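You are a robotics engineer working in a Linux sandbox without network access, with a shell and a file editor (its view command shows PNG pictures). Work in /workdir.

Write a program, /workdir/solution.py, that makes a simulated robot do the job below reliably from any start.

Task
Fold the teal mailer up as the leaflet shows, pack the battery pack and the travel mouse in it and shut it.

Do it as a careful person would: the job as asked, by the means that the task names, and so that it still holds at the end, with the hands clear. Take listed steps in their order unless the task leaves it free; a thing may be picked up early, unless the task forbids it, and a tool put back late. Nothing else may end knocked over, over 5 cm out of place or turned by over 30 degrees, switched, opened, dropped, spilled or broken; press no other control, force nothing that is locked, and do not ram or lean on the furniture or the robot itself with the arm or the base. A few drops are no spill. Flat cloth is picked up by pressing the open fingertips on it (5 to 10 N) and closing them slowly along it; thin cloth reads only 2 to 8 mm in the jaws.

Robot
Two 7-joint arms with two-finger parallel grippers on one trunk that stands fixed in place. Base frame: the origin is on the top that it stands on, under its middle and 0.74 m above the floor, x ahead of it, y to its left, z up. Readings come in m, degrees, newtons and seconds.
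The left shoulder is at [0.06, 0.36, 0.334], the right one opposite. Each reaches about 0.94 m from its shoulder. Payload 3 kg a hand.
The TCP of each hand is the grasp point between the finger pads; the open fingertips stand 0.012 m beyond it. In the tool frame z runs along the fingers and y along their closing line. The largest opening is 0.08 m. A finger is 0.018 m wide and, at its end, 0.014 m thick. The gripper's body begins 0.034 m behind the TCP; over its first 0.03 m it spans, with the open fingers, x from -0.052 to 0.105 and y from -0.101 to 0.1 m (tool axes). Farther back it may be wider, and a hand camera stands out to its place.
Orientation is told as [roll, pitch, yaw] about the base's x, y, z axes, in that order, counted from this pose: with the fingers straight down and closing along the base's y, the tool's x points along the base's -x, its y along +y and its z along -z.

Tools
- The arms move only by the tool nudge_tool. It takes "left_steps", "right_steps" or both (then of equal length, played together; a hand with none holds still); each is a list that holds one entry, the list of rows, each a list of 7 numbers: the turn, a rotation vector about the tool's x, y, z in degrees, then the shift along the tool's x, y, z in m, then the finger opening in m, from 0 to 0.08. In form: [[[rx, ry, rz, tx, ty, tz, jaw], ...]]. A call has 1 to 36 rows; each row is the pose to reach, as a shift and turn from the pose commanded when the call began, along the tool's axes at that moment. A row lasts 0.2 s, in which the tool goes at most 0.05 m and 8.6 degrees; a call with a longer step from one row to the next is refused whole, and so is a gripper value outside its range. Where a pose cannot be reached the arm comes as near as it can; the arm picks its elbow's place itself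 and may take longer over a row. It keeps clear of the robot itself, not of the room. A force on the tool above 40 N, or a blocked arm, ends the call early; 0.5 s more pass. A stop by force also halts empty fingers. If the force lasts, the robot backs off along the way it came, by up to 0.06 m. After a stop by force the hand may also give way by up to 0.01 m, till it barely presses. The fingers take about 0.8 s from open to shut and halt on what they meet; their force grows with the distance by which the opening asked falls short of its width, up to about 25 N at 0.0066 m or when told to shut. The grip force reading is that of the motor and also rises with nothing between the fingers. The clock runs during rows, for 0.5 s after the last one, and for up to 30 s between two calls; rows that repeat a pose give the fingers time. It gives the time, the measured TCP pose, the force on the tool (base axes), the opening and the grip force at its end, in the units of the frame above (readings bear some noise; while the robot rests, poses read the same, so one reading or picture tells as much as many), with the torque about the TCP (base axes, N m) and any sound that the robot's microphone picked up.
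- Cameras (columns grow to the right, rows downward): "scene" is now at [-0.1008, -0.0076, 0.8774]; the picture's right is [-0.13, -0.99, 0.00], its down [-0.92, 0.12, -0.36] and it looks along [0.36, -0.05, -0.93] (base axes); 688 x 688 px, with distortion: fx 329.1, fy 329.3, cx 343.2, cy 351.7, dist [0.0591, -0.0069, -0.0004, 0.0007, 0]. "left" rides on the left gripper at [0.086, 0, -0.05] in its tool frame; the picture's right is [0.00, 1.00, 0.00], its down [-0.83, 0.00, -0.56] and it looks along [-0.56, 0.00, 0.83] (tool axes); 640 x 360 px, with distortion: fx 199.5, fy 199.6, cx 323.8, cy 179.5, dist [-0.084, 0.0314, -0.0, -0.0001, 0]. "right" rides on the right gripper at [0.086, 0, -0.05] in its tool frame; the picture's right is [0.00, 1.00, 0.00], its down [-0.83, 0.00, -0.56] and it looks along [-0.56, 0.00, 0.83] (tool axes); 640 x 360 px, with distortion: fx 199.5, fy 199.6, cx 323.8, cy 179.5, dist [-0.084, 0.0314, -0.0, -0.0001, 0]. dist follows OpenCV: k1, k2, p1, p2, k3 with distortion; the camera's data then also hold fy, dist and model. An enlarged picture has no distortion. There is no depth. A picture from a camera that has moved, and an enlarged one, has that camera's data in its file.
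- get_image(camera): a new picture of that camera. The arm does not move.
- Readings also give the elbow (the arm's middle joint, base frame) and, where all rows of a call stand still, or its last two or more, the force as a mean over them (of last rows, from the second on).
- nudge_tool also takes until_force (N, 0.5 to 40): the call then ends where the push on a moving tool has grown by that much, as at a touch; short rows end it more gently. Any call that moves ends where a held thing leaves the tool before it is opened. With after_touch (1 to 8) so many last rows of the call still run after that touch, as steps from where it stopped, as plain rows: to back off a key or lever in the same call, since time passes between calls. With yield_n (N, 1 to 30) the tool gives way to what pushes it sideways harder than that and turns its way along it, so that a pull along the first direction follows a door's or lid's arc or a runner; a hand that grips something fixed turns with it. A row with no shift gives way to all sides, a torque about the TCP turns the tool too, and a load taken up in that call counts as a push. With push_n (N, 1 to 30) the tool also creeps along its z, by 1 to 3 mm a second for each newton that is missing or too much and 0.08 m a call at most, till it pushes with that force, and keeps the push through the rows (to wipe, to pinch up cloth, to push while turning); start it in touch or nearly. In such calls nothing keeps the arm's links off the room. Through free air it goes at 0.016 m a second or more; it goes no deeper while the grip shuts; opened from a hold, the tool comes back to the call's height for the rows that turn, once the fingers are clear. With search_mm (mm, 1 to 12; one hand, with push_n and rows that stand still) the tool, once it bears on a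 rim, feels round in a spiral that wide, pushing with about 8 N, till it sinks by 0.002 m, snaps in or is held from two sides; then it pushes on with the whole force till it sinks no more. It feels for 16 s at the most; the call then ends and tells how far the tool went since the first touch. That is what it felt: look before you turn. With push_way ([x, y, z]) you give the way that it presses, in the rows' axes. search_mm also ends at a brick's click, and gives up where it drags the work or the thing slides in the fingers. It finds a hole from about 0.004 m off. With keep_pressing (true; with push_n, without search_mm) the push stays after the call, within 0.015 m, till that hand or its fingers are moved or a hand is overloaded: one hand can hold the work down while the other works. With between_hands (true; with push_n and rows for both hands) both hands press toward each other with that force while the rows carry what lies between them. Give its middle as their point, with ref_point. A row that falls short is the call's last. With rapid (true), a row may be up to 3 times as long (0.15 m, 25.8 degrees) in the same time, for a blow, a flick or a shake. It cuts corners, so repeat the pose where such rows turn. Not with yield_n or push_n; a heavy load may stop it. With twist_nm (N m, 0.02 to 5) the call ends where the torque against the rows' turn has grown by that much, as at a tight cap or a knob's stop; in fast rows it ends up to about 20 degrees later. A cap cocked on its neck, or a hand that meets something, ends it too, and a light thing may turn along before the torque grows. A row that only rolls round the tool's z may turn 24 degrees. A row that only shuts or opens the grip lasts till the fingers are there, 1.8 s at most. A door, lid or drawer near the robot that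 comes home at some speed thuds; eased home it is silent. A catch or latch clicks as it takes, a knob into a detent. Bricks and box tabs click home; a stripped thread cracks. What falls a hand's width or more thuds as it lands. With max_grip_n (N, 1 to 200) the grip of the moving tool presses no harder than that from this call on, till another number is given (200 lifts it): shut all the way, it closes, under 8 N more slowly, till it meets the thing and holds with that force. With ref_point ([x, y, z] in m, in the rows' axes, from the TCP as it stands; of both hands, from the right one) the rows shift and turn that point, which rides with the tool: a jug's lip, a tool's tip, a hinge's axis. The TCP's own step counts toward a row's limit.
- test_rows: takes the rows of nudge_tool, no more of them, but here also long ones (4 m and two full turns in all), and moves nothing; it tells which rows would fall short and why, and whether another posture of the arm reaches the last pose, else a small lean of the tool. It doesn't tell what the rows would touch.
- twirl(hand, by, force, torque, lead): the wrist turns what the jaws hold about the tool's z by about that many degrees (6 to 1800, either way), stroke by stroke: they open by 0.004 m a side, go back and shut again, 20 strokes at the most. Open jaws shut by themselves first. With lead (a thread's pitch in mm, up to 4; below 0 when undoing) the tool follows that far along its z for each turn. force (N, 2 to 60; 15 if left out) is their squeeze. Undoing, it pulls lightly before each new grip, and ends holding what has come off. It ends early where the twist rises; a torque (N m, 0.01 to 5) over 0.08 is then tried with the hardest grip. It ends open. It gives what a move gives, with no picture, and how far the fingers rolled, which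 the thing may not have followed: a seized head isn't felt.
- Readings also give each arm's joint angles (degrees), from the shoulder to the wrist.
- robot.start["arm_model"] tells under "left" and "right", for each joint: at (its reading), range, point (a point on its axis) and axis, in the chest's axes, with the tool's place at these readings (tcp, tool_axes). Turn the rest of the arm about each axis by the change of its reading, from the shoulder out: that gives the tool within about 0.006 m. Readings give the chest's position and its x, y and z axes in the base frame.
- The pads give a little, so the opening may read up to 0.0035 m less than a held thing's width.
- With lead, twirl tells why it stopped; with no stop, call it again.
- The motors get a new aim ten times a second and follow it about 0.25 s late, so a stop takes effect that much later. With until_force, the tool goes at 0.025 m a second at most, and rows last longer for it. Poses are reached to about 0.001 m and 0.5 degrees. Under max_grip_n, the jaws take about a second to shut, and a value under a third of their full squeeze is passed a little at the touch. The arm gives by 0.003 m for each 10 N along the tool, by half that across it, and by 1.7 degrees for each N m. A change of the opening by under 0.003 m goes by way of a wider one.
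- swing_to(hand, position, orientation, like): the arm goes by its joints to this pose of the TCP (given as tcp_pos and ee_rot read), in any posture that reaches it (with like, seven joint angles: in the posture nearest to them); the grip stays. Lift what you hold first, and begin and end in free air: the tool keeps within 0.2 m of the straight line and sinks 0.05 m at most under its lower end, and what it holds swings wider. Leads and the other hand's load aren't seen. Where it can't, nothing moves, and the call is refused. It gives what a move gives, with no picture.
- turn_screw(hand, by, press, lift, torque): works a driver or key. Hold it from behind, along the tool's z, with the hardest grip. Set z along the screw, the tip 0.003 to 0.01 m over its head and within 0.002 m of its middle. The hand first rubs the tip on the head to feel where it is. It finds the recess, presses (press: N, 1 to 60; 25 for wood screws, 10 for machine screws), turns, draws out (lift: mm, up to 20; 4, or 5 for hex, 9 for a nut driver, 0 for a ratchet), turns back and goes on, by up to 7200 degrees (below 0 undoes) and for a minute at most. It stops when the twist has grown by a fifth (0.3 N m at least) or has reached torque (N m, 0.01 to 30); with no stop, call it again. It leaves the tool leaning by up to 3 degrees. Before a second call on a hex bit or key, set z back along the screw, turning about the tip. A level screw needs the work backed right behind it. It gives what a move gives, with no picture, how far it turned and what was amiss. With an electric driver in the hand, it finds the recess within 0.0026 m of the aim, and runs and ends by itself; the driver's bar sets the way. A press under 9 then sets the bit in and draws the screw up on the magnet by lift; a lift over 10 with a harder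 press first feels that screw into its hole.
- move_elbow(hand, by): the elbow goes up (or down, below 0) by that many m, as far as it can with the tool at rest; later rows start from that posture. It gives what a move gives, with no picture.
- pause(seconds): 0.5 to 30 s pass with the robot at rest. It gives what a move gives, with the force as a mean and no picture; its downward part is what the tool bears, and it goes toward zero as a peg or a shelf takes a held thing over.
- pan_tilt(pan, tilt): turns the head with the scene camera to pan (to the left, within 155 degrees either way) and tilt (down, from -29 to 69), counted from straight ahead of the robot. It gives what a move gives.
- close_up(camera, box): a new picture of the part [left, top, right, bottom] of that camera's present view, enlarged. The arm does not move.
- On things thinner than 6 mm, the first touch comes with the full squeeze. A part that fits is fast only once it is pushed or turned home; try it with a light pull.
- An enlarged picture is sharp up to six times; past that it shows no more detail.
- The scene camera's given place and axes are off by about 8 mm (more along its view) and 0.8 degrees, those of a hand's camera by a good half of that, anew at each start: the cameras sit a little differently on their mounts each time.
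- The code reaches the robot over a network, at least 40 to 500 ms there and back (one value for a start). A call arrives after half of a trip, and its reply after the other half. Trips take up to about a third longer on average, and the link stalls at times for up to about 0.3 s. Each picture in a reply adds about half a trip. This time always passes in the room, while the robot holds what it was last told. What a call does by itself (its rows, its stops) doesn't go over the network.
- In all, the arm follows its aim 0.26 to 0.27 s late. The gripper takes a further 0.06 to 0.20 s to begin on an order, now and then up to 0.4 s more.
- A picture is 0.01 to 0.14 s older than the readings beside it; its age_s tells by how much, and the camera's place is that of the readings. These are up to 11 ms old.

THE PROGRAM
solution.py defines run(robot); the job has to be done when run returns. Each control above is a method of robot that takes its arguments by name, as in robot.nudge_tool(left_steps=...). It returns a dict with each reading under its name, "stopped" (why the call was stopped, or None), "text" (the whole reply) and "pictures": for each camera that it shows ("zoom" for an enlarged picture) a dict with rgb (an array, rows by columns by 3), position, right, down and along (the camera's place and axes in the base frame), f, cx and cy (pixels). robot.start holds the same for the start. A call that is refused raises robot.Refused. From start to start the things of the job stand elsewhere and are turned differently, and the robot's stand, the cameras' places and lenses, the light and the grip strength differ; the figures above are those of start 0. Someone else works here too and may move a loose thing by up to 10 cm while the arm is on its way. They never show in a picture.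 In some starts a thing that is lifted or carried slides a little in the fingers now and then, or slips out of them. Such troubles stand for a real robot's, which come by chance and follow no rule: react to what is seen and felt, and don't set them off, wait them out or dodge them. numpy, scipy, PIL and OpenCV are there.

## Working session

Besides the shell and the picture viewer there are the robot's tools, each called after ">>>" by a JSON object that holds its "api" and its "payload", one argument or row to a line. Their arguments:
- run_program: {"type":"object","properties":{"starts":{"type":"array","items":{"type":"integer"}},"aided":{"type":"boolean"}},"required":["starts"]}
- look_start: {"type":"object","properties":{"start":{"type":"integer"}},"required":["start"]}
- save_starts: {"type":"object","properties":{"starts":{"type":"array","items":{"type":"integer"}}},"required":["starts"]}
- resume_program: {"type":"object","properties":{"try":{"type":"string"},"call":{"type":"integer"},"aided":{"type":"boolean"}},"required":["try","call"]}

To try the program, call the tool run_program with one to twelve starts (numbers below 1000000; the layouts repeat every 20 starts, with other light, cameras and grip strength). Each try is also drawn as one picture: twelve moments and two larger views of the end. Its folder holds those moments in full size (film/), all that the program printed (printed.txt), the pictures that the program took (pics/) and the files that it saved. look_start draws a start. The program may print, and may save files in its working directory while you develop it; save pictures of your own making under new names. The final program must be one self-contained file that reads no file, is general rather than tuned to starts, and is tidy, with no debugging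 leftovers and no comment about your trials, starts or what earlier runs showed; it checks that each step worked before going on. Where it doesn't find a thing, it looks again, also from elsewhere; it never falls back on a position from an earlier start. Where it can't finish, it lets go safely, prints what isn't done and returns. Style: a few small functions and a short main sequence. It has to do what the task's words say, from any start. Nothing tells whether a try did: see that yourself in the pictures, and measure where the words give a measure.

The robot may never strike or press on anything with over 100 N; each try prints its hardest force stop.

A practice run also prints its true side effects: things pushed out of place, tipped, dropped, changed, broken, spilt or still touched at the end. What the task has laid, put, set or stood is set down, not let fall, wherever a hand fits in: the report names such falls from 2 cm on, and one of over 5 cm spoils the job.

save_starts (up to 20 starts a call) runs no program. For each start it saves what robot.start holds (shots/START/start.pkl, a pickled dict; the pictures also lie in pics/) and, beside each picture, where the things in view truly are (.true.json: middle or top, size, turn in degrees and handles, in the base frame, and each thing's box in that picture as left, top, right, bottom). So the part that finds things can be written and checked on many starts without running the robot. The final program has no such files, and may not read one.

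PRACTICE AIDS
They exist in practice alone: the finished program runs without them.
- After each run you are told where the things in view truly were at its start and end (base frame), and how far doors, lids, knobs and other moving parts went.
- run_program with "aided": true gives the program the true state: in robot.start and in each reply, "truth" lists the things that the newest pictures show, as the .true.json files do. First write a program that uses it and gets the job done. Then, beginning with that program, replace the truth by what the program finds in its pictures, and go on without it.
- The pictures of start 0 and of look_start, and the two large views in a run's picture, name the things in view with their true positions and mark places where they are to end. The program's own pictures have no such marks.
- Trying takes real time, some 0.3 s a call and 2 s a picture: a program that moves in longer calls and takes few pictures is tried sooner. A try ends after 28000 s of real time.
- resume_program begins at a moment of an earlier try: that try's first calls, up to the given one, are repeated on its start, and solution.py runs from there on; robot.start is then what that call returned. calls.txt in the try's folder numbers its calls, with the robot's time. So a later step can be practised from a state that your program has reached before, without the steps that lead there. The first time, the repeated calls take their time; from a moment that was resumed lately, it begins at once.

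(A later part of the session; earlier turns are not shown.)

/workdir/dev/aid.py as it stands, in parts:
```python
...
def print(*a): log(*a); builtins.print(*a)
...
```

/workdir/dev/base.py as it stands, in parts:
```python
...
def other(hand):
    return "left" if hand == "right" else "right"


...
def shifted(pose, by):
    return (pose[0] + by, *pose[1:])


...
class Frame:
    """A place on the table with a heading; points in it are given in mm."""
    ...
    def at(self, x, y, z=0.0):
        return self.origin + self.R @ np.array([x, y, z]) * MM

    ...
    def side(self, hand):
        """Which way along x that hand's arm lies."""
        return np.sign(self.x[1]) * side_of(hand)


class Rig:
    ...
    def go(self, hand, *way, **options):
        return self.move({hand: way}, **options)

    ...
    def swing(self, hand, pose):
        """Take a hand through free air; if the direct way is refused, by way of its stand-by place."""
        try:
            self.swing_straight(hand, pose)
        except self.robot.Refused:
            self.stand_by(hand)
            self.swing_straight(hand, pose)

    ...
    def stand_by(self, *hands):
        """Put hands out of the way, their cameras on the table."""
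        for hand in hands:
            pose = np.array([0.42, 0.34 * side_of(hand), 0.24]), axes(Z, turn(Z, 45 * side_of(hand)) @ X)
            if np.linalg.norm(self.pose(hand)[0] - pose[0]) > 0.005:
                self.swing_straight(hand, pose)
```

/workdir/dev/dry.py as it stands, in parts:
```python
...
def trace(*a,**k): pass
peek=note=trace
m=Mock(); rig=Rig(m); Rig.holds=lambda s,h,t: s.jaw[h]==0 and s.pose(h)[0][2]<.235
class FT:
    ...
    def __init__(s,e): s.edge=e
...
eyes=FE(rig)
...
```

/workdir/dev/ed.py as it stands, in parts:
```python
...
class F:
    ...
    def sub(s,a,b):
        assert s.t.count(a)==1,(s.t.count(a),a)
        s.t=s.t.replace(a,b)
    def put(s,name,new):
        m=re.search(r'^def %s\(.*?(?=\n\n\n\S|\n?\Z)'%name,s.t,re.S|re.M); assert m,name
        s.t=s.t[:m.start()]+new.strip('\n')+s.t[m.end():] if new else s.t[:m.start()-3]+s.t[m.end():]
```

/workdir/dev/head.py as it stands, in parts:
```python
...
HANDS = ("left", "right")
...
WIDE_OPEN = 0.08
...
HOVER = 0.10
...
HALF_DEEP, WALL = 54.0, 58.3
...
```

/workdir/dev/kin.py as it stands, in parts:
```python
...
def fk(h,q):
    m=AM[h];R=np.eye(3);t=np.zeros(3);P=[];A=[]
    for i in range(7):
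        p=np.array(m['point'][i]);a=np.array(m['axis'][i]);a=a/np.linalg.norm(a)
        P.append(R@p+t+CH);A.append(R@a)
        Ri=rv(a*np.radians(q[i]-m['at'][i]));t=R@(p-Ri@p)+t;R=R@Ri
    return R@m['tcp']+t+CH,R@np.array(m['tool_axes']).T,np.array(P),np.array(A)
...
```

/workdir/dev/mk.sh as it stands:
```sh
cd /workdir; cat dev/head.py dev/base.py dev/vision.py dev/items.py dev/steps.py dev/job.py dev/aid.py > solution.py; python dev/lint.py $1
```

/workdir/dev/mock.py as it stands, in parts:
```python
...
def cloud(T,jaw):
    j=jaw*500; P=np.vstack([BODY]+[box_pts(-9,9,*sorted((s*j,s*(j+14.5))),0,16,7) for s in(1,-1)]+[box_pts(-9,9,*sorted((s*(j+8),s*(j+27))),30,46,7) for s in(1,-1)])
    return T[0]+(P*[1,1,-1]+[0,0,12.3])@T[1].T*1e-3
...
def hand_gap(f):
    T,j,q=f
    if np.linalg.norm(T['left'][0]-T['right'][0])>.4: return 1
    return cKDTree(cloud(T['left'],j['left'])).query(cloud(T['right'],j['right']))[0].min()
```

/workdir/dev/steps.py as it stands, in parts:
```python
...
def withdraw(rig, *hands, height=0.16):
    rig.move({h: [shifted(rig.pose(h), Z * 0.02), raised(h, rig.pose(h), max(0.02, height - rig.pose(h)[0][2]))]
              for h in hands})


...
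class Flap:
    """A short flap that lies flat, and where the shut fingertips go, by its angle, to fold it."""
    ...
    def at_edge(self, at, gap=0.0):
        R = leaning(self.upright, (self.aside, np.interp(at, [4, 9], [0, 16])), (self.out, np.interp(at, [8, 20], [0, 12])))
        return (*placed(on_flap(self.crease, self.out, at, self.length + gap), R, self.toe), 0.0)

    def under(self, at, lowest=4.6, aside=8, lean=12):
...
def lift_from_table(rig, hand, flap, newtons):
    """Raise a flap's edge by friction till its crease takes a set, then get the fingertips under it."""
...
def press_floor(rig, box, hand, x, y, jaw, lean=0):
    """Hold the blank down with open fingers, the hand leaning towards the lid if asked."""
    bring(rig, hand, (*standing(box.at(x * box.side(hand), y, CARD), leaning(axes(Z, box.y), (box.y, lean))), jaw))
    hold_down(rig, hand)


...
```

```bash
cd /workdir; cat dev/aid.py dev/d8.py dev/d7.py dev/dry.py dev/lint.py dev/ed.py dev/show.sh dev/end.sh
```

```text
# ---------------------------------------------------------------- dev overlay (logging only)
import pickle, builtins, traceback
from PIL import Image
def log(*a):
    with open('log.txt','a') as f: builtins.print(*a,file=f)
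def print(*a): log(*a); builtins.print(*a)
np.set_printoptions(precision=4,suppress=True,linewidth=200)
def trace(tag,rig,h):
    l=rig.now; d=(np.array(l[h+'_tcp_pos'])-rig.aim(h)[0])*1000
    log(f"{tag} t={l['time_s']:.0f} {h[0]} p{l[h+'_tcp_pos']} d{d.round(1)} F{l[h+'_contact_force']} g{l[h+'_finger_gap']} q{np.round(l[h+'_joint angles']).astype(int)}")
TRUTH={}; PICS={}; NP=[0]; CALLS=[0]; AIDED=[False]
NAME=lambda k:k.replace('lid wing','wing').replace('tuck flap','tuck')
def angles(T): return {NAME(t['name'][12:]):t['now'] for t in T if 'now' in t and 'mailer' in t['name']}
def short(k): return ''.join(w[0] for w in k.split()).upper() if ' ' in k else k
LAST={}
def ang(T):
    m=[t for t in T if t['name']=='teal mailer']; A=angles(T); ch={k:v for k,v in A.items() if abs(v-LAST.get(k,0))>1.5}; LAST.update(ch)
    return ' '.join(f"{short(k)}={v:.0f}" for k,v in sorted(ch.items()))+(f"  @{m[0]['centre'][:2]} {m[0]['yaw']:.0f}"+(f" tilt{m[0]['tilt']}" if m[0]['tilt'] else '') if m else '')
def keep(rig,tag,pics,T):
    NP[0]+=1; name='p%02d'%NP[0]; Image.fromarray(list(pics.values())[0]['rgb']).save(name+'.png')
    pickle.dump(dict(pictures=pics,tag=tag,truth=T,reply={k:v for k,v in rig.now.items() if k not in('pictures','truth','text')}),open(name+'.pkl','wb')); return name
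def peek(rig,cam='scene'):
    if not AIDED[0]: return
    r=rig.robot.get_image(camera=cam); T=r.get('truth',[]); log(' ',keep(rig,'peek',r['pictures'],T),cam[0],ang(T))
class Spy:
    def __init__(s,robot): s._r=robot; s.start=robot.start; s.Refused=robot.Refused; s.ey=0
    def __getattr__(s,name):
        def call(**k):
            try: r=getattr(s._r,name)(**k)
            except s.Refused as e: log('REFUSED',name,str(e)[:200]); raise
            CALLS[0]+=1; PICS.update(r.get('pictures') or {}); TRUTH.update({t['name']:t for t in r.get('truth',[])})
            if r.get('stopped') and 'as much as was asked' not in r['stopped']: log('STOP',r.get('time_s'),'#%d'%CALLS[0],name,r['stopped'][:150])
            if name in('nudge_tool','swing_to'):
                extra=[x for x in r['text'].split('\n') if x and not x.startswith(('left_','right_','time_s','chest','head pan','left joints','right joints','stopped','stops so far')) and 'so far' not in x]
                if extra and name=='nudge_tool': log('TXT',r['time_s'],' | '.join(extra)[:200])
                y=r['left_elbow'][1]
                if y>.415 and abs(y-s.ey)>.01: log('ELBOW',round(r['time_s']),r['left_elbow'],np.round(r['left_joint angles']).astype(int))
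                s.ey=y
            return r
        return call
PARTS={'left inner wall':(-.1854,0),'right inner wall':(.1854,0),'left outer wall':(-.1203,0),'right outer wall':(.1203,0),'back wall':(0,.0835)}
def true_box(r):
    T={t['name'][12:]:t for t in r['truth'] if 'teal mailer' in t['name']}; m=T['']; A=[(0,0)];B=[m['centre'][:2]]
    for k,v in PARTS.items():
        if k in T and abs(T[k]['now'])<2 and T[k]['centre'][2]<.004: A.append(v);B.append(T[k]['centre'][:2])
    A=np.array(A)@[1,1j];B=np.array(B)@[1,1j]
    if len(A)<3: return Frame(m['centre'],m['yaw'])
    w=np.sum((B-B.mean())*np.conj(A-A.mean()));w/=abs(w);c=B.mean()-w*A.mean()
    return Frame([c.real,c.imag],np.degrees(np.angle(w)))
def note(tag,kind,match,f):
    t=TRUTH.get(kind.name); e=''
    if t: T=Frame(t['centre'],t['yaw']+90*(kind is MOUSE)); e='err %s %.0f'%(T.local(f.origin)[:2].round(1),wrap(2*(f.yaw-T.yaw))/2)
    log(' ',tag,kind.name,'%.2f'%match,f.origin[:2].round(3),round(f.yaw),e)
_look,_find,_follow,_survey=Eyes.look,Eyes.find,Mailer.follow,Eyes.survey; SUP=[]
def follow(s,*a): v=_follow(s,*a); SUP.append(round(v,2)); return v
def look(s,*ch):
    PICS.clear(); TRUTH.clear(); SUP.clear(); before=s.mailer.state.copy(); f=_look(s,*ch); T=list(TRUTH.values()); e=''
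    name=keep(s.rig,('look',ch,before,s.mailer.state.copy(),s.mailer.loose.copy(),{k:v.copy() for k,v in s.mounts.items()}),dict(PICS),T)
    if 'teal mailer' in TRUTH:
        t=true_box(dict(truth=T)); e='err%s'%np.r_[t.local(f.origin)[:2],wrap(f.yaw-t.yaw)].round(1)
        e+=''.join(' !%s%+.0f'%(short(k),s.mailer[k]-v) for k,v in angles(T).items() if abs(s.mailer[k]-v)>(3 if k in ch else 9))
    else: e='%s %.0f'%(f.origin[:2].round(3),f.yaw)
    log(' ',name,'LOOK t=%.0f #%d'%(s.rig.now['time_s'],CALLS[0]),SUP,' '.join('%s~%.0f'%(short(k),s.mailer[k]) for k in ch),e,'|',ang(T)); return f
def find(s,kind):
    PICS.clear(); f=_find(s,kind); note('find '+keep(s.rig,'find',dict(PICS),list(TRUTH.values())),kind,0,f); return f
def survey(s): _survey(s); log('edge %.3f'%s.table.edge,s.mailer.state[:3].round(1))
Eyes.look,Eyes.find,Mailer.follow,Eyes.survey=look,find,follow,survey
def staged(name,f):
    def g(rig,eyes):
        log('==',name,rig.now['time_s'],'#%d'%CALLS[0]); pickle.dump((eyes.mailer.state,eyes.mailer.loose,eyes.mounts,eyes.table and eyes.table.__dict__,CALLS[0]),open('stage%d.pkl'%[n for n,_ in STAGES].index(name),'wb')); f(rig,eyes)
    return name,g
STAGES=tuple(staged(*s) for s in STAGES); _run=run
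def run(robot):
    AIDED[0]='truth' in robot.start
    try: _run(Spy(robot))
    except Exception: print(traceback.format_exc()[-900:])
import mock
rig.stand_by(*HANDS); m.frames=[]
for yaw,y in ((-90,0),(-74,.015)):
    box=Frame((.255,y),yaw); m.frames=[]; lift_front_wall(rig,box,'right')
    for i,(T,j,q) in enumerate(m.frames):
        h='right'; P=mock.cloud(T[h],j[h]); J=mock.fk(h,q[h])[2]; A=np.linspace(J[3],J[5],12)
        def md(P): return np.hypot(P[:,0],P[:,1]).min()-.058
        if i%8==6 and T[h][0][2]<.2: print(i,T[h][0].round(3),'hand %.0f arm %.0f'%(md(P)*1e3,(md(A)-.055)*1e3),q[h].round(),q['left'].round(),'gap %.0f'%(1e3*mock.hand_gap((T,j,q))))
import mock
FT.free_edge=False
eyes.table=FT(.54); eyes.table.margin=lambda p:min(.54-p[0],.47-p[1],p[1]+.66)
if sys.argv[2]=='6': eyes.mailer.put(Frame((.138,-.151),-74)); ITEMS.update({BATTERY:Frame((.279,-.453),-140),MOUSE:Frame((.115,.177),4)})
else: eyes.mailer.put(Frame((.029,-.159),-91)); ITEMS.update({BATTERY:Frame((.305,-.357),94),MOUSE:Frame((.238,.229),-82)})
def clear():
    L=M=9
    for T,j,q in m.frames:
        for h in T:
            P=mock.cloud(T[h],j[h]); low=P[P[:,2]<.28]
            if len(low): L=min(L,((.54+.728*low[:,2]-low[:,0])*.81).min())
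            J=mock.fk(h,q[h])[2]; A=np.linspace(J[3],J[5],12)
            def md(P): return np.hypot(P[:,0]+np.clip(P[:,2]-.37,0,1)*.2,P[:,1]).min()-.02
            M=min(M,md(P),md(A)-.055)
    return 'leaflet %.0f mast %.0f'%(L*1e3,M*1e3)
def wrapf(name):
    f=globals()[name]
    def g(*a,**k):
        m.log=[];m.frames=[]; r=f(*a,**k); c=clear(); m.report(name[:16].ljust(16)+c); return r
    globals()[name]=g
for n in 'shift_item drag lift_front_wall carry crease_front_wall hold_blank fold_front_ear fold_back_ear crease_side_flap crease_back_wall raise_lid pin_back_wall roll_side_wall pinch_side_wall lay_in fold_wing crease_tuck shut_lid'.split(): wrapf(n)
rig.stand_by(*HANDS)
for name,stage in STAGES[1:]: stage(rig,eyes)
import sys; sys.path.insert(0,'/workdir/dev')
from mock import Mock
exec(''.join(open('/workdir/dev/%s.py'%f).read() for f in ('head','base','vision','items','steps','job')))
def trace(*a,**k): pass
peek=note=trace
m=Mock(); rig=Rig(m); Rig.holds=lambda s,h,t: s.jaw[h]==0 and s.pose(h)[0][2]<.235
class FT:
    free_edge=True
    def __init__(s,e): s.edge=e
    def margin(s,p): return min(s.edge-p[0],.54-p[1],p[1]+.66)
class FE(Eyes):
    def view(s,c): return None
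    def look(s,*ch):
        if 'front wall' in ch and s.mailer['front wall']>50: s.mailer['front wall']=88
        return s.mailer.frame()
    def find(s,k): return ITEMS[k]
    def is_packed(s,k): return k in PACKED
ITEMS={}; PACKED=set(); CUR=[None]
def spot_item(v,k,t): CUR[0]=k; return 1,ITEMS[k]
_si,_li,_dr=shift_item,lay_in,drag
def shift_item(rig,item,g,goal):
    _si(rig,item,g,goal); b=SHOULDER[g.hand]; ITEMS[CUR[0]]=Frame(goal,item.yaw+heading(goal-b)-heading(item.origin-b)); print('  shift',CUR[0].name,g.hand,g.lean,goal.round(3))
def lay_in(rig,box,g,k): _li(rig,box,g,k); PACKED.add(k)
def drag(rig,box,by): _dr(rig,box,by); eyes.mailer.put(Frame(box.origin+by*.75,box.yaw))
_ss=seat_tabs
def seat_tabs(*a):
    try: _ss(*a)
    except Trouble: pass
eyes=FE(rig)
exec(open(sys.argv[1]).read())
import symtable,builtins,sys,runpy
src=open('/workdir/solution.py').read(); g=runpy.run_path('/workdir/solution.py'); assert 'run' in g,'NO RUN'
used=set()
def walk(t):
    for s in t.get_symbols():
        if s.is_referenced() and (s.is_global() or t.get_type()=='module'):
            used.add(s.get_name())
            if s.get_name() not in g and not hasattr(builtins,s.get_name()): print('UNDEFINED',s.get_name(),'in',t.get_name())
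    for c in t.get_children(): walk(c)
walk(symtable.symtable(src,'s','exec'))
if len(sys.argv)>1: print('unused',[k for k in g if k not in used and not k.startswith('__')])
print('lint ok',src.count('\n'),'lines')
import re
class F:
    def __init__(s,n): s.n='/workdir/dev/%s.py'%n; s.t=open(s.n).read()
    def __enter__(s): return s
    def __exit__(s,e,*a):
        if not e: open(s.n,'w').write(s.t)
    def sub(s,a,b):
        assert s.t.count(a)==1,(s.t.count(a),a)
        s.t=s.t.replace(a,b)
    def put(s,name,new):
        m=re.search(r'^def %s\(.*?(?=\n\n\n\S|\n?\Z)'%name,s.t,re.S|re.M); assert m,name
        s.t=s.t[:m.start()]+new.strip('\n')+s.t[m.end():] if new else s.t[:m.start()-3]+s.t[m.end():]
sed 's/ q\[/ q[/; s/ 0\.002\] / /; s/  */ /g; s/, /,/g; s/tilt0//; s/the commanded pose is now.*//' $(ls runs/$1/log.txt runs/$1/printed.txt 2>/dev/null) | grep -v "^{" | cut -c1-${2:-150}
for s in "$@"; do echo "-- $s"; sh dev/show.sh $s 190 | sed -n '/== shutting/,$p' | grep -v "^grip\|^wing\|^hold\|^The\|^==\|left the tool" | sed 's/ q\[.*//; s/ t=[0-9]* [lr] p\[[^]]*\]//; s/@.*//; s/ p[0-9]* [lr] /> /; s/ p[0-9]* LOOK t=[0-9]* #[0-9]*/LOOK/; s/ g0.*//; s/ d\[[^]]*\]//' | tr '\n' ' '; echo; done
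```

```bash
cd /workdir; sh dev/mk.sh; time python dev/dry.py dev/d8.py; cat dev/mock.py
```

```text
lint ok 1714 lines
30 [ 0.122 -0.032  0.019] hand 13 arm 46 [  79.   17.   -0.  164.   -0.   -1. -101.] [  53.   22.    2.  143.   31.   28. -154.] gap 30
38 [ 0.127 -0.032  0.014] hand 19 arm 49 [  78.   19.   -0.  164.   -0.   -2. -101.] [  53.   22.    2.  143.   31.   28. -154.] gap 26
46 [ 0.131 -0.032  0.013] hand 22 arm 50 [  78.   19.   -0.  163.   -1.   -2. -102.] [  53.   22.    2.  143.   31.   28. -154.] gap 24
54 [ 0.131 -0.032  0.017] hand 22 arm 51 [  78.   18.   -0.  164.   -1.   -1. -102.] [  53.   22.    2.  143.   31.   28. -154.] gap 23
62 [ 0.132 -0.029  0.021] hand 22 arm 24 [ 84.  17.  -5. 156.  -3.  20. -98.] [  53.   22.    2.  143.   31.   28. -154.] gap 12
70 [ 0.132 -0.029  0.031] hand -10 arm 7 [ 98.  16. -17. 155. -21.  26. -76.] [  53.   22.    2.  143.   31.   28. -154.] gap 26
78 [ 0.144 -0.029  0.051] hand 2 arm 16 [ 98.  12. -18. 155. -22.  29. -78.] [  53.   22.    2.  143.   31.   28. -154.] gap 20
86 [ 0.127 -0.032  0.019] hand -17 arm 51 [113.  21. -36. 161. -49.  -1. -53.] [  53.   22.    2.  143.   31.   28. -154.] gap 35
94 [ 0.157 -0.032  0.047] hand 12 arm 77 [106.  13. -36. 162. -49.   5. -60.] [  53.   22.    2.  143.   31.   28. -154.] gap 23
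102 [ 0.195 -0.032  0.055] hand -3 arm 64 [122.  16. -52. 158. -74.  13. -35.] [  53.   22.    2.  143.   31.   28. -154.] gap 21
110 [ 0.148 -0.032  0.04 ] hand 3 arm 70 [109.  15. -36. 162. -48.   3. -58.] [  53.   22.    2.  143.   31.   28. -154.] gap 25
118 [ 0.148 -0.032  0.14 ] hand 3 arm 65 [107. -14. -35. 166. -43.  29. -68.] [  55.    4.   -2.  146.   22.   43. -145.] gap 24
30 [ 0.136 -0.053  0.019] hand 35 arm 66 [  76.   16.    0.  167.    0.   -3. -120.] [  52.   20.    3.  148.   43.   24. -151.] gap 30
38 [ 0.141 -0.051  0.014] hand 41 arm 68 [  75.   18.   -0.  166.   -0.   -4. -120.] [  52.   20.    3.  148.   43.   24. -151.] gap 26
46 [ 0.144 -0.05   0.013] hand 44 arm 69 [  75.   18.   -0.  166.   -1.   -4. -121.] [  52.   20.    3.  148.   43.   24. -151.] gap 24
54 [ 0.145 -0.05   0.017] hand 44 arm 69 [  75.   17.   -0.  166.   -1.   -3. -121.] [  52.   20.    3.  148.   43.   24. -151.] gap 23
62 [ 0.144 -0.047  0.021] hand 28 arm 38 [  94.   16.  -16.  160.   -6.   16. -112.] [  52.   20.    3.  148.   43.   24. -151.] gap 12
70 [ 0.145 -0.046  0.031] hand -19 arm 28 [115.  16. -34. 160. -27.  18. -86.] [  52.   20.    3.  148.   43.   24. -151.] gap 26
78 [ 0.156 -0.043  0.051] hand -8 arm 34 [115.  12. -37. 160. -29.  22. -88.] [  52.   20.    3.  148.   43.   24. -151.] gap 20
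86 [ 0.141 -0.051  0.019] hand 13 arm 52 [123.  26. -48. 165. -43. -13. -74.] [  52.   20.    3.  148.   43.   24. -151.] gap 35
94 [ 0.169 -0.043  0.047] hand 33 arm 87 [118.  17. -51. 165. -47.  -5. -79.] [  52.   20.    3.  148.   43.   24. -151.] gap 23
102 [ 0.206 -0.032  0.055] hand 21 arm 45 [144.  37. -70. 165. -42. -16. -72.] [  52.   20.    3.  148.   43.   24. -151.] gap 22
110 [ 0.161 -0.045  0.04 ] hand 26 arm 78 [120.  19. -51. 165. -47.  -7. -77.] [  52.   20.    3.  148.   43.   24. -151.] gap 25
118 [ 0.161 -0.045  0.14 ] hand 26 arm 99 [125. -24. -61. 167. -64.  34. -74.] [  54.   -0.   -3.  153.   28.   38. -136.] gap 24
"""Kinematic dry run: follows the rows with IK, no physics."""
import sys,pickle,numpy as np
sys.path.insert(0,'/workdir/dev')
from kin import *
D=np.diag([-1.,1,-1])
class Mock:
    class Refused(Exception): pass
    def __init__(s):
        s.q={'left':np.array([1.7,-9.6,17.4,137.3,3.6,51.9,16.6]),'right':np.array([.4,-7.6,.9,130.5,.1,57.1,1.3])}
        s.T={h:fk(h,s.q[h])[:2] for h in s.q}; s.jaw={h:.08 for h in s.q}; s.t=0; s.log=[]; s.n=0; s.start=dict(s.reply(),arm_model=AM,**{'chest position':CH}); s.frames=[]
    def reply(s):
        r={'stopped':None,'text':'','time_s':s.t,'pictures':{}}
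        for h in s.q:
            p,R=s.T[h]; r[h+'_tcp_pos']=p.round(4).tolist(); r[h+'_ee_rot']=Rot.from_matrix(R@D).as_euler('xyz',degrees=True).tolist()
            r[h+'_contact_force']=np.random.randn(3)*0 if not getattr(s,'paused',0)%2==0 else -s.T[h][1][:,0]*-5; r[h+'_finger_gap']=s.jaw[h]; r[h+'_joint angles']=s.q[h].tolist(); r[h+'_grip_force']=0
        return r
    def to(s,h,p,R,q0=None):
        q0=s.q[h] if q0 is None else q0; home=np.array(q0,float)
        q,e=ik(h,p,R,q0,it=80,pull=.03,home=home); s.q[h]=q; s.T[h]=(p,R); s.log.append((h,q,e,fk(h,q)[2][3]))
    def nudge_tool(s,left_steps=None,right_steps=None,**k):
        T0=dict(s.T); n=len((left_steps or right_steps)[0]); s.n+=1
        for i in range(n):
            for h,st in(('left',left_steps),('right',right_steps)):
                if st:
                    r=st[0][i];p,R=T0[h]; s.to(h,p+R@r[3:6],R@rv(np.radians(r[:3]))); s.jaw[h]=r[6]
            s.frames.append((dict(s.T),dict(s.jaw),dict(s.q)))
        s.t+=n*.2+.7; return s.reply()
    def swing_to(s,hand,position,orientation,like):
        s.to(hand,np.array(position),Rot.from_euler('xyz',orientation,degrees=True).as_matrix()@D,like); s.t+=3; s.n+=1
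        s.frames.append((dict(s.T),dict(s.jaw),dict(s.q))); return s.reply()
    def pause(s,seconds): s.paused=getattr(s,'paused',0)+(seconds<2); s.t+=seconds; s.n+=1; return s.reply()
    def report(s,tag):
        out=f'{tag:10s} t{s.t:4.0f} n{s.n}'
        for h in s.q:
            L=[l for l in s.log if l[0]==h]
            if not L: continue
            Q=np.array([l[1] for l in L]); E=np.array([l[3] for l in L])
            out+=f" | {h[0]} err{max(l[2] for l in L)*1e3:.0f} q4<{Q[:,3].max():.0f} q5 {Q[:,4].min():.0f}..{Q[:,4].max():.0f} q6 {Q[:,5].min():.0f}..{Q[:,5].max():.0f} q7 {Q[:,6].min():.0f}..{Q[:,6].max():.0f} ey{np.abs(E[:,1]).max():.2f}"
        out+=f' gap{min([hand_gap(f) for f in s.frames[::2]]+[1])*1e3:.0f}'
        print(out); s.log=[]; s.frames=[]
# hand as a point cloud (tool axes, mm above the tips)
def box_pts(x0,x1,y0,y1,z0,z1,n=12):
    g=[np.linspace(a,b,max(2,int((b-a)/n)+1)) for a,b in((x0,x1),(y0,y1),(z0,z1))]
    P=np.stack(np.meshgrid(*g),-1).reshape(-1,3); return P[(np.isin(P[:,0],(x0,x1)))|(np.isin(P[:,1],(y0,y1)))|(np.isin(P[:,2],(z0,z1)))]
def cyl(r,z0,z1): return np.array([[r*np.cos(a),r*np.sin(a),z] for a in np.arange(0,6.28,.3) for z in np.arange(z0,z1+1,15)])
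BODY=np.vstack([box_pts(-23,23,-100,100,46,120),box_pts(-52,-30,-17,17,54,95),box_pts(73,105,-13,13,56,90),np.linspace([28,0,103],[80,0,78],6),cyl(44,115,250)])
def cloud(T,jaw):
    j=jaw*500; P=np.vstack([BODY]+[box_pts(-9,9,*sorted((s*j,s*(j+14.5))),0,16,7) for s in(1,-1)]+[box_pts(-9,9,*sorted((s*(j+8),s*(j+27))),30,46,7) for s in(1,-1)])
    return T[0]+(P*[1,1,-1]+[0,0,12.3])@T[1].T*1e-3
from scipy.spatial import cKDTree
def hand_gap(f):
    T,j,q=f
    if np.linalg.norm(T['left'][0]-T['right'][0])>.4: return 1
    return cKDTree(cloud(T['left'],j['left'])).query(cloud(T['right'],j['right']))[0].min()
real	0m3.333s
user	0m3.463s
sys	0m0.080s
```

>>> {"api": "look_start", "payload": {
  "start": 6
}}

```text
time_s: 0.0
left_tcp_pos: [0.5576, -0.0498, 0.2929]
left_ee_rot: [0.0, 0.0, 0.0]
left_contact_force: [0.1, -0.5, 0.4]
left_ft_torque: [-0.02, 0.01, 0.02]
left_finger_gap: 0.08
left_grip_force: 0.0
left_joint angles: [35.5, 18.7, 4.5, 99.4, -1.6, 62.0, 40.5]
left_elbow: [0.2033, 0.2484, 0.6078]
right_tcp_pos: [0.0665, -0.6679, 0.2798]
right_ee_rot: [0.0, 0.0, 0.0]
right_contact_force: [-0.5, -0.2, 0.2]
right_ft_torque: [-0.02, 0.01, 0.01]
right_finger_gap: 0.08
right_grip_force: 0.0
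right_joint angles: [-92.6, -41.6, 3.9, 164.3, 3.1, 57.3, -91.3]
right_elbow: [0.0708, -0.2104, 0.6256]
chest position: [0.0, -0.0, 0.334]
chest axes: [[1.0, 0.0004, 0.0], [-0.0004, 1.0, 0.0], [0.0, 0.0, 1.0]]
head pan, tilt: [-25.2, 68.8]
pictures: runs/076_start6/pics/000_scene.png, runs/076_start6/pics/000_right.png, runs/076_start6/pics/000_left.png
```

View /workdir/runs/076_start6/pics/000_scene.png

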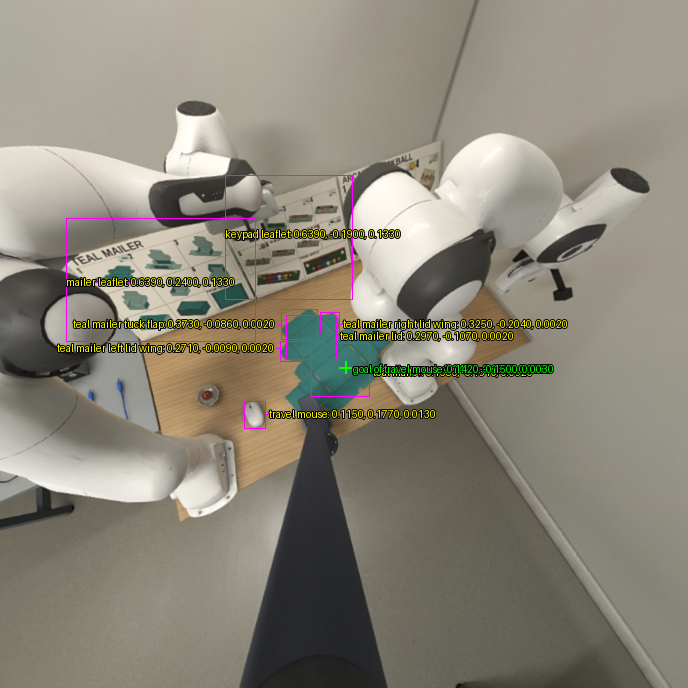

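```bash
cd /workdir; cat dev/x1.py | head -40; sh dev/show.sh 074_start34 170 | tail -30
```

```text
def run(robot):
    AIDED[0]=True; rig=Rig(Spy(robot)); rig.jaw['left']=0.0
    def tb():
        r=rig.robot.get_image(camera='right'); return true_box(r),angles(r['truth'])
    box,A=tb(); print(A); holder='right'
    rig.push('left', -Z, 7, keep_pressing=True)
    rig.go(holder, shifted(rig.pose(holder), Z * 0.01), shifted(rig.pose(holder), Z * 0.07), step=0.016)
    for x in (92,90.5,89,87.5,86,84.5,83,94):
        box,A=tb(); e=A['right back ear']; ex=88+24*cos(e)
        rest = on_top(box, holder, x+ex-89.5, 33, 58, 1, 15, 12)
        rig.go(holder, shifted(rest, Z * 0.016 - box.y * 0.015), shifted(rest, Z * 0.008), shifted(rest, Z * 0.004), step=0.012)
        o=''
        for n in (8,14,22):
            rig.push(holder,-Z,n,1.4); p,R=rig.pose(holder); inner=-np.sign(R[:,1]@box.x)
            o+=' %s'%box.local(p+R@[-HALF_WIDE,inner*.047,TIP]).round(1)
        b,A=tb(); o+=' F%s ear %.0f>%.0f BW%.0f'%((rig.force(holder)@box.R).round(1),e,A['right back ear'],A['back wall'])
        rig.go(holder,shifted(rig.pose(holder),Z*.012),step=.004); o+=' up F%.1f'%rig.force(holder)[2]
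        print(x,o)
== finding the mailer 0.0 #0
edge 0.548 [ 29.3 -159.4 269.3]
== clearing the work area 28.8 #17
 find p01 battery pack 0.00 [ 0.305 -0.357] 95 err [ 0.1 -0.1] 1
 find p02 travel mouse 0.00 [0.24 0.23] 97 err [-0.4 1.9] -1
 find p03 battery pack 0.00 [ 0.305 -0.357] 96 err [-0. -0.1] 2
 find p04 travel mouse 0.00 [0.24 0.23] 97 err [-0.4 1.9] -1
 close travel mouse 0.99 [0.238 0.228] 98 err [1.3 0.1] -0
item t=46 l p[0.2383,0.2206,0.0217] d[-0.8 -1.5 0.4] F[0.1,0.2,0.1] g0.0497 q[ 41 12 1 167 -39 29 -2]
shifted t=52 l p[0.3956,0.3198,0.0218] d[0. 0. 0.] F[1.1,-0.1,1.5] g0.0497 q[ 25 20 -12 150 -23 36 -17]
 find p05 travel mouse 0.00 [0.39 0.325] 129 err [ 0.4 -1.2] 1
== the front wall 58.0 #42
 p06 LOOK t=58 #45 [0.61] FW~1 err[0.6 0.3 0.3] | @[0.029,-0.159] -91
dragged t=83 l p[0.333,-0.1134,0.0178] d[0. 0.1 2.6] F[-3.5,0.7,10.7] g0.0793 q[ 58 40 -4 110 34 54 29]
 p07 LOOK t=90 #55 [0.03,0.64] FW~0 err[ 0.7 0.7 -0.1] | @[0.148,-0.123] -89
dragged t=116 l p[0.3261,-0.0667,0.0173] d[ 0. -0.2 1.6] F[-2.1,-1.1,6.8] g0.0796 q[ 57 35 -5 119 35 51 24]
 p08 LOOK t=123 #65 [0.03,0.79] FW~0 err[0.4 0.1 0.2] | @[0.274,-0.095] -90
REFUSED swing_to it found no way there; nothing moved
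REFUSED swing_to it found no way there; nothing moved
STOP 143.7 #72 nudge_tool stopped in row 1 (right hand): the force on the tool passed its limit at 40 N (the readings are from after the stop); 
Stopped: it found no way there; nothing moved. Not done: the front wall,the ears,the back wall and the left side,the right side,packing the battery pack,packing the trave
Stopped: it found no way there; nothing moved. Not done: the front wall,the ears,the back wall and the left side,the right side,packing the battery pack,packing the trave
```

```bash
cd /workdir; cat > /tmp/e.py <<'EOF'
import sys; sys.path.insert(0,'/workdir/dev')
from ed import F
with F('steps') as f:
    f.sub('''    def __init__(self, crease, out, length, aside, camera=1):
        self.crease, self.out, self.length, self.aside = crease, out, length, aside
''','''    def __init__(self, crease, out, length, aside, camera=1, lean=12):
        self.crease, self.out, self.length, self.aside, self.lean = crease, out, length, aside, lean
''')
    f.sub("(self.out, np.interp(at, [8, 20], [0, 12])))","(self.out, np.interp(at, [8, 20], [0, self.lean])))")
    f.sub('''    def under(self, at, lowest=4.6, aside=8, lean=12):
''','''    def under(self, at, lowest=4.6, aside=8, lean=None):
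        lean = self.lean if lean is None else lean
''')
    f.put('lift_front_wall','''
def lift_front_wall(rig, box, hand):
    """Bend the front wall up on the table, far enough to be gripped, while the other hand holds the floor down."""
    holder, s = other(hand), box.side(hand)
    flap = Flap(box.at(-32 * s, -HALF_DEEP), -box.y, WALL, -s * box.x, camera=-1, lean=3)
    press_floor(rig, box, holder, 78, 28, WIDE_OPEN, lean=24)
    rig.swing(hand, shifted(flap.at_edge(0, 12), Z * HOVER))
    lift_from_table(rig, hand, flap, 12)
    way = [flap.under(at, aside=0, lean=np.interp(at, [55, 105], [3, 18])) for at in np.linspace(36, 108, 14)]
    rig.go(hand, *way)
    trace('folded', rig, hand); peek(rig, holder)
    rig.go(hand, *way[-3:0:-2], shifted(way[1], Z * HOVER))
    withdraw(rig, holder)
    rig.stand_by(holder, hand)
''')
with F('job') as f:
    f.sub("np.array([eyes.table.edge - 0.345 - x, -y, 0]), 0.02, 1.05","np.array([eyes.table.edge - 0.345 - x, -0.02 - y, 0]), 0.02, 1.05")
EOF
python /tmp/e.py; cat > dev/d8.py <<'EOF'
import mock
rig.stand_by(*HANDS); m.frames=[]
def seg(q,h):
    J=mock.fk(h,q[h])[2]; return np.vstack([np.linspace(J[3],J[5],12),np.linspace(J[5],mock.fk(h,q[h])[0],8)[:4]])
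for yaw,y in ((-90,-.02),(-74,-.005),(-90,-.04),(-90,0)):
    box=Frame((.255,y),yaw); m.frames=[]; lift_front_wall(rig,box,'right'); print(yaw,y)
    for i,(T,j,q) in enumerate(m.frames):
        h='right'; P=mock.cloud(T[h],j[h]); J=mock.fk(h,q[h])[2]; A=np.linspace(J[3],J[5],12)
        def md(P): return np.hypot(P[:,0],P[:,1]).min()-.058
        aa=mock.cKDTree(seg(q,'left')).query(seg(q,'right'))[0].min()
        if i%12==6 and T[h][0][2]<.2: print(i,T[h][0].round(3),'hand %.0f arm %.0f arms %.0f'%(md(P)*1e3,(md(A)-.055)*1e3,aa*1e3),q[h].round(),'gap %.0f'%(1e3*mock.hand_gap((T,j,q))))
EOF
python dev/dry.py dev/d8.py
```

```text
-90 -0.02
30 [0.122 0.012 0.019] hand 12 arm 18 arms 211 [ 81.  19.  -0. 157.   0.   4. -99.] gap 35
42 [0.131 0.012 0.013] hand 21 arm 24 arms 205 [  79.   21.    0.  156.   -0.    3. -101.] gap 28
54 [0.131 0.012 0.017] hand 21 arm 24 arms 204 [  79.   20.    0.  157.   -0.    3. -101.] gap 27
66 [0.132 0.015 0.025] hand 22 arm 7 arms 183 [ 85.  20.  -4. 147.  -4.  29. -95.] gap 22
78 [0.146 0.015 0.053] hand 34 arm 15 arms 176 [ 86.  15.  -7. 148.  -7.  33. -94.] gap 15
90 [0.141 0.012 0.033] hand 27 arm 34 arms 196 [ 85.  17.  -7. 157.  -9.   5. -93.] gap 21
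102 [0.194 0.012 0.058] hand 30 arm 62 arms 160 [108.  16. -37. 156. -38.   9. -70.] gap 17
114 [0.148 0.012 0.141] hand 34 arm 36 arms 202 [ 83.  -6.  -7. 160.  -8.  26. -96.] gap 65
-74 -0.005
30 [ 0.118 -0.011  0.023] hand 6 arm 29 arms 221 [  81.   17.   -0.  161.    0.    2. -115.] gap 35
42 [ 0.126 -0.009  0.013] hand 14 arm 33 arms 215 [  79.   20.    0.  160.   -0.    0. -116.] gap 29
54 [ 0.127 -0.008  0.016] hand 15 arm 33 arms 214 [  79.   19.    0.  160.   -0.    1. -116.] gap 27
66 [ 0.127 -0.005  0.023] hand 10 arm 0 arms 191 [  94.   19.  -12.  151.   -8.   25. -106.] gap 22
78 [ 0.138 -0.002  0.051] hand 19 arm 7 arms 185 [  96.   14.  -15.  152.  -12.   28. -103.] gap 16
90 [ 0.135 -0.006  0.03 ] hand 18 arm 41 arms 208 [  86.   16.   -9.  161.   -8.    1. -109.] gap 23
102 [0.183 0.008 0.059] hand 28 arm 63 arms 176 [115.  17. -43. 159. -30.   1. -92.] gap 19
114 [ 0.143 -0.004  0.116] hand 27 arm 44 arms 209 [  84.   -3.   -8.  163.  -10.   19. -111.] gap 55
-90 -0.04
30 [ 0.122 -0.008  0.019] hand 12 arm 30 arms 213 [  80.   18.   -0.  160.   -0.    1. -100.] gap 35
42 [ 0.131 -0.008  0.013] hand 21 arm 35 arms 206 [  79.   20.    0.  160.   -0.    1. -101.] gap 28
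54 [ 0.131 -0.008  0.017] hand 21 arm 35 arms 206 [  78.   19.    0.  160.   -0.    1. -101.] gap 27
66 [ 0.132 -0.005  0.025] hand 21 arm 11 arms 184 [ 85.  18.  -5. 150.  -5.  27. -96.] gap 22
78 [ 0.146 -0.005  0.053] hand 32 arm 19 arms 177 [ 86.  13.  -8. 151.  -8.  31. -94.] gap 15
90 [ 0.141 -0.008  0.033] hand 27 arm 46 arms 197 [ 85.  15.  -9. 161. -11.   3. -93.] gap 21
102 [ 0.194 -0.008  0.058] hand 30 arm 73 arms 160 [112.  15. -43. 159. -42.   7. -68.] gap 17
114 [ 0.148 -0.008  0.141] hand 34 arm 47 arms 204 [ 84.  -9.  -9. 163. -10.  25. -95.] gap 65
-90 0
30 [0.122 0.032 0.019] hand 13 arm 8 arms 210 [ 81.  21.  -0. 154.   0.   6. -99.] gap 35
42 [0.131 0.032 0.013] hand 22 arm 15 arms 203 [  80.   22.    0.  153.   -0.    5. -100.] gap 28
54 [0.131 0.032 0.017] hand 22 arm 15 arms 203 [  80.   21.    0.  153.   -0.    6. -100.] gap 27
66 [0.132 0.035 0.025] hand 27 arm 3 arms 182 [ 85.  22.  -4. 143.  -4.  31. -95.] gap 22
78 [0.146 0.035 0.053] hand 39 arm 10 arms 175 [ 86.  17.  -6. 144.  -7.  34. -94.] gap 15
90 [0.141 0.032 0.033] hand 28 arm 24 arms 195 [ 84.  18.  -6. 154.  -8.   7. -93.] gap 21
102 [0.194 0.032 0.058] hand 34 arm 51 arms 161 [105.  17. -33. 153. -34.  10. -73.] gap 17
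114 [0.148 0.032 0.141] hand 35 arm 27 arms 200 [ 83.  -3.  -6. 156.  -7.  26. -96.] gap 65
```

```bash
cd /workdir; sh dev/mk.sh
```

```text
lint ok 1715 lines
```

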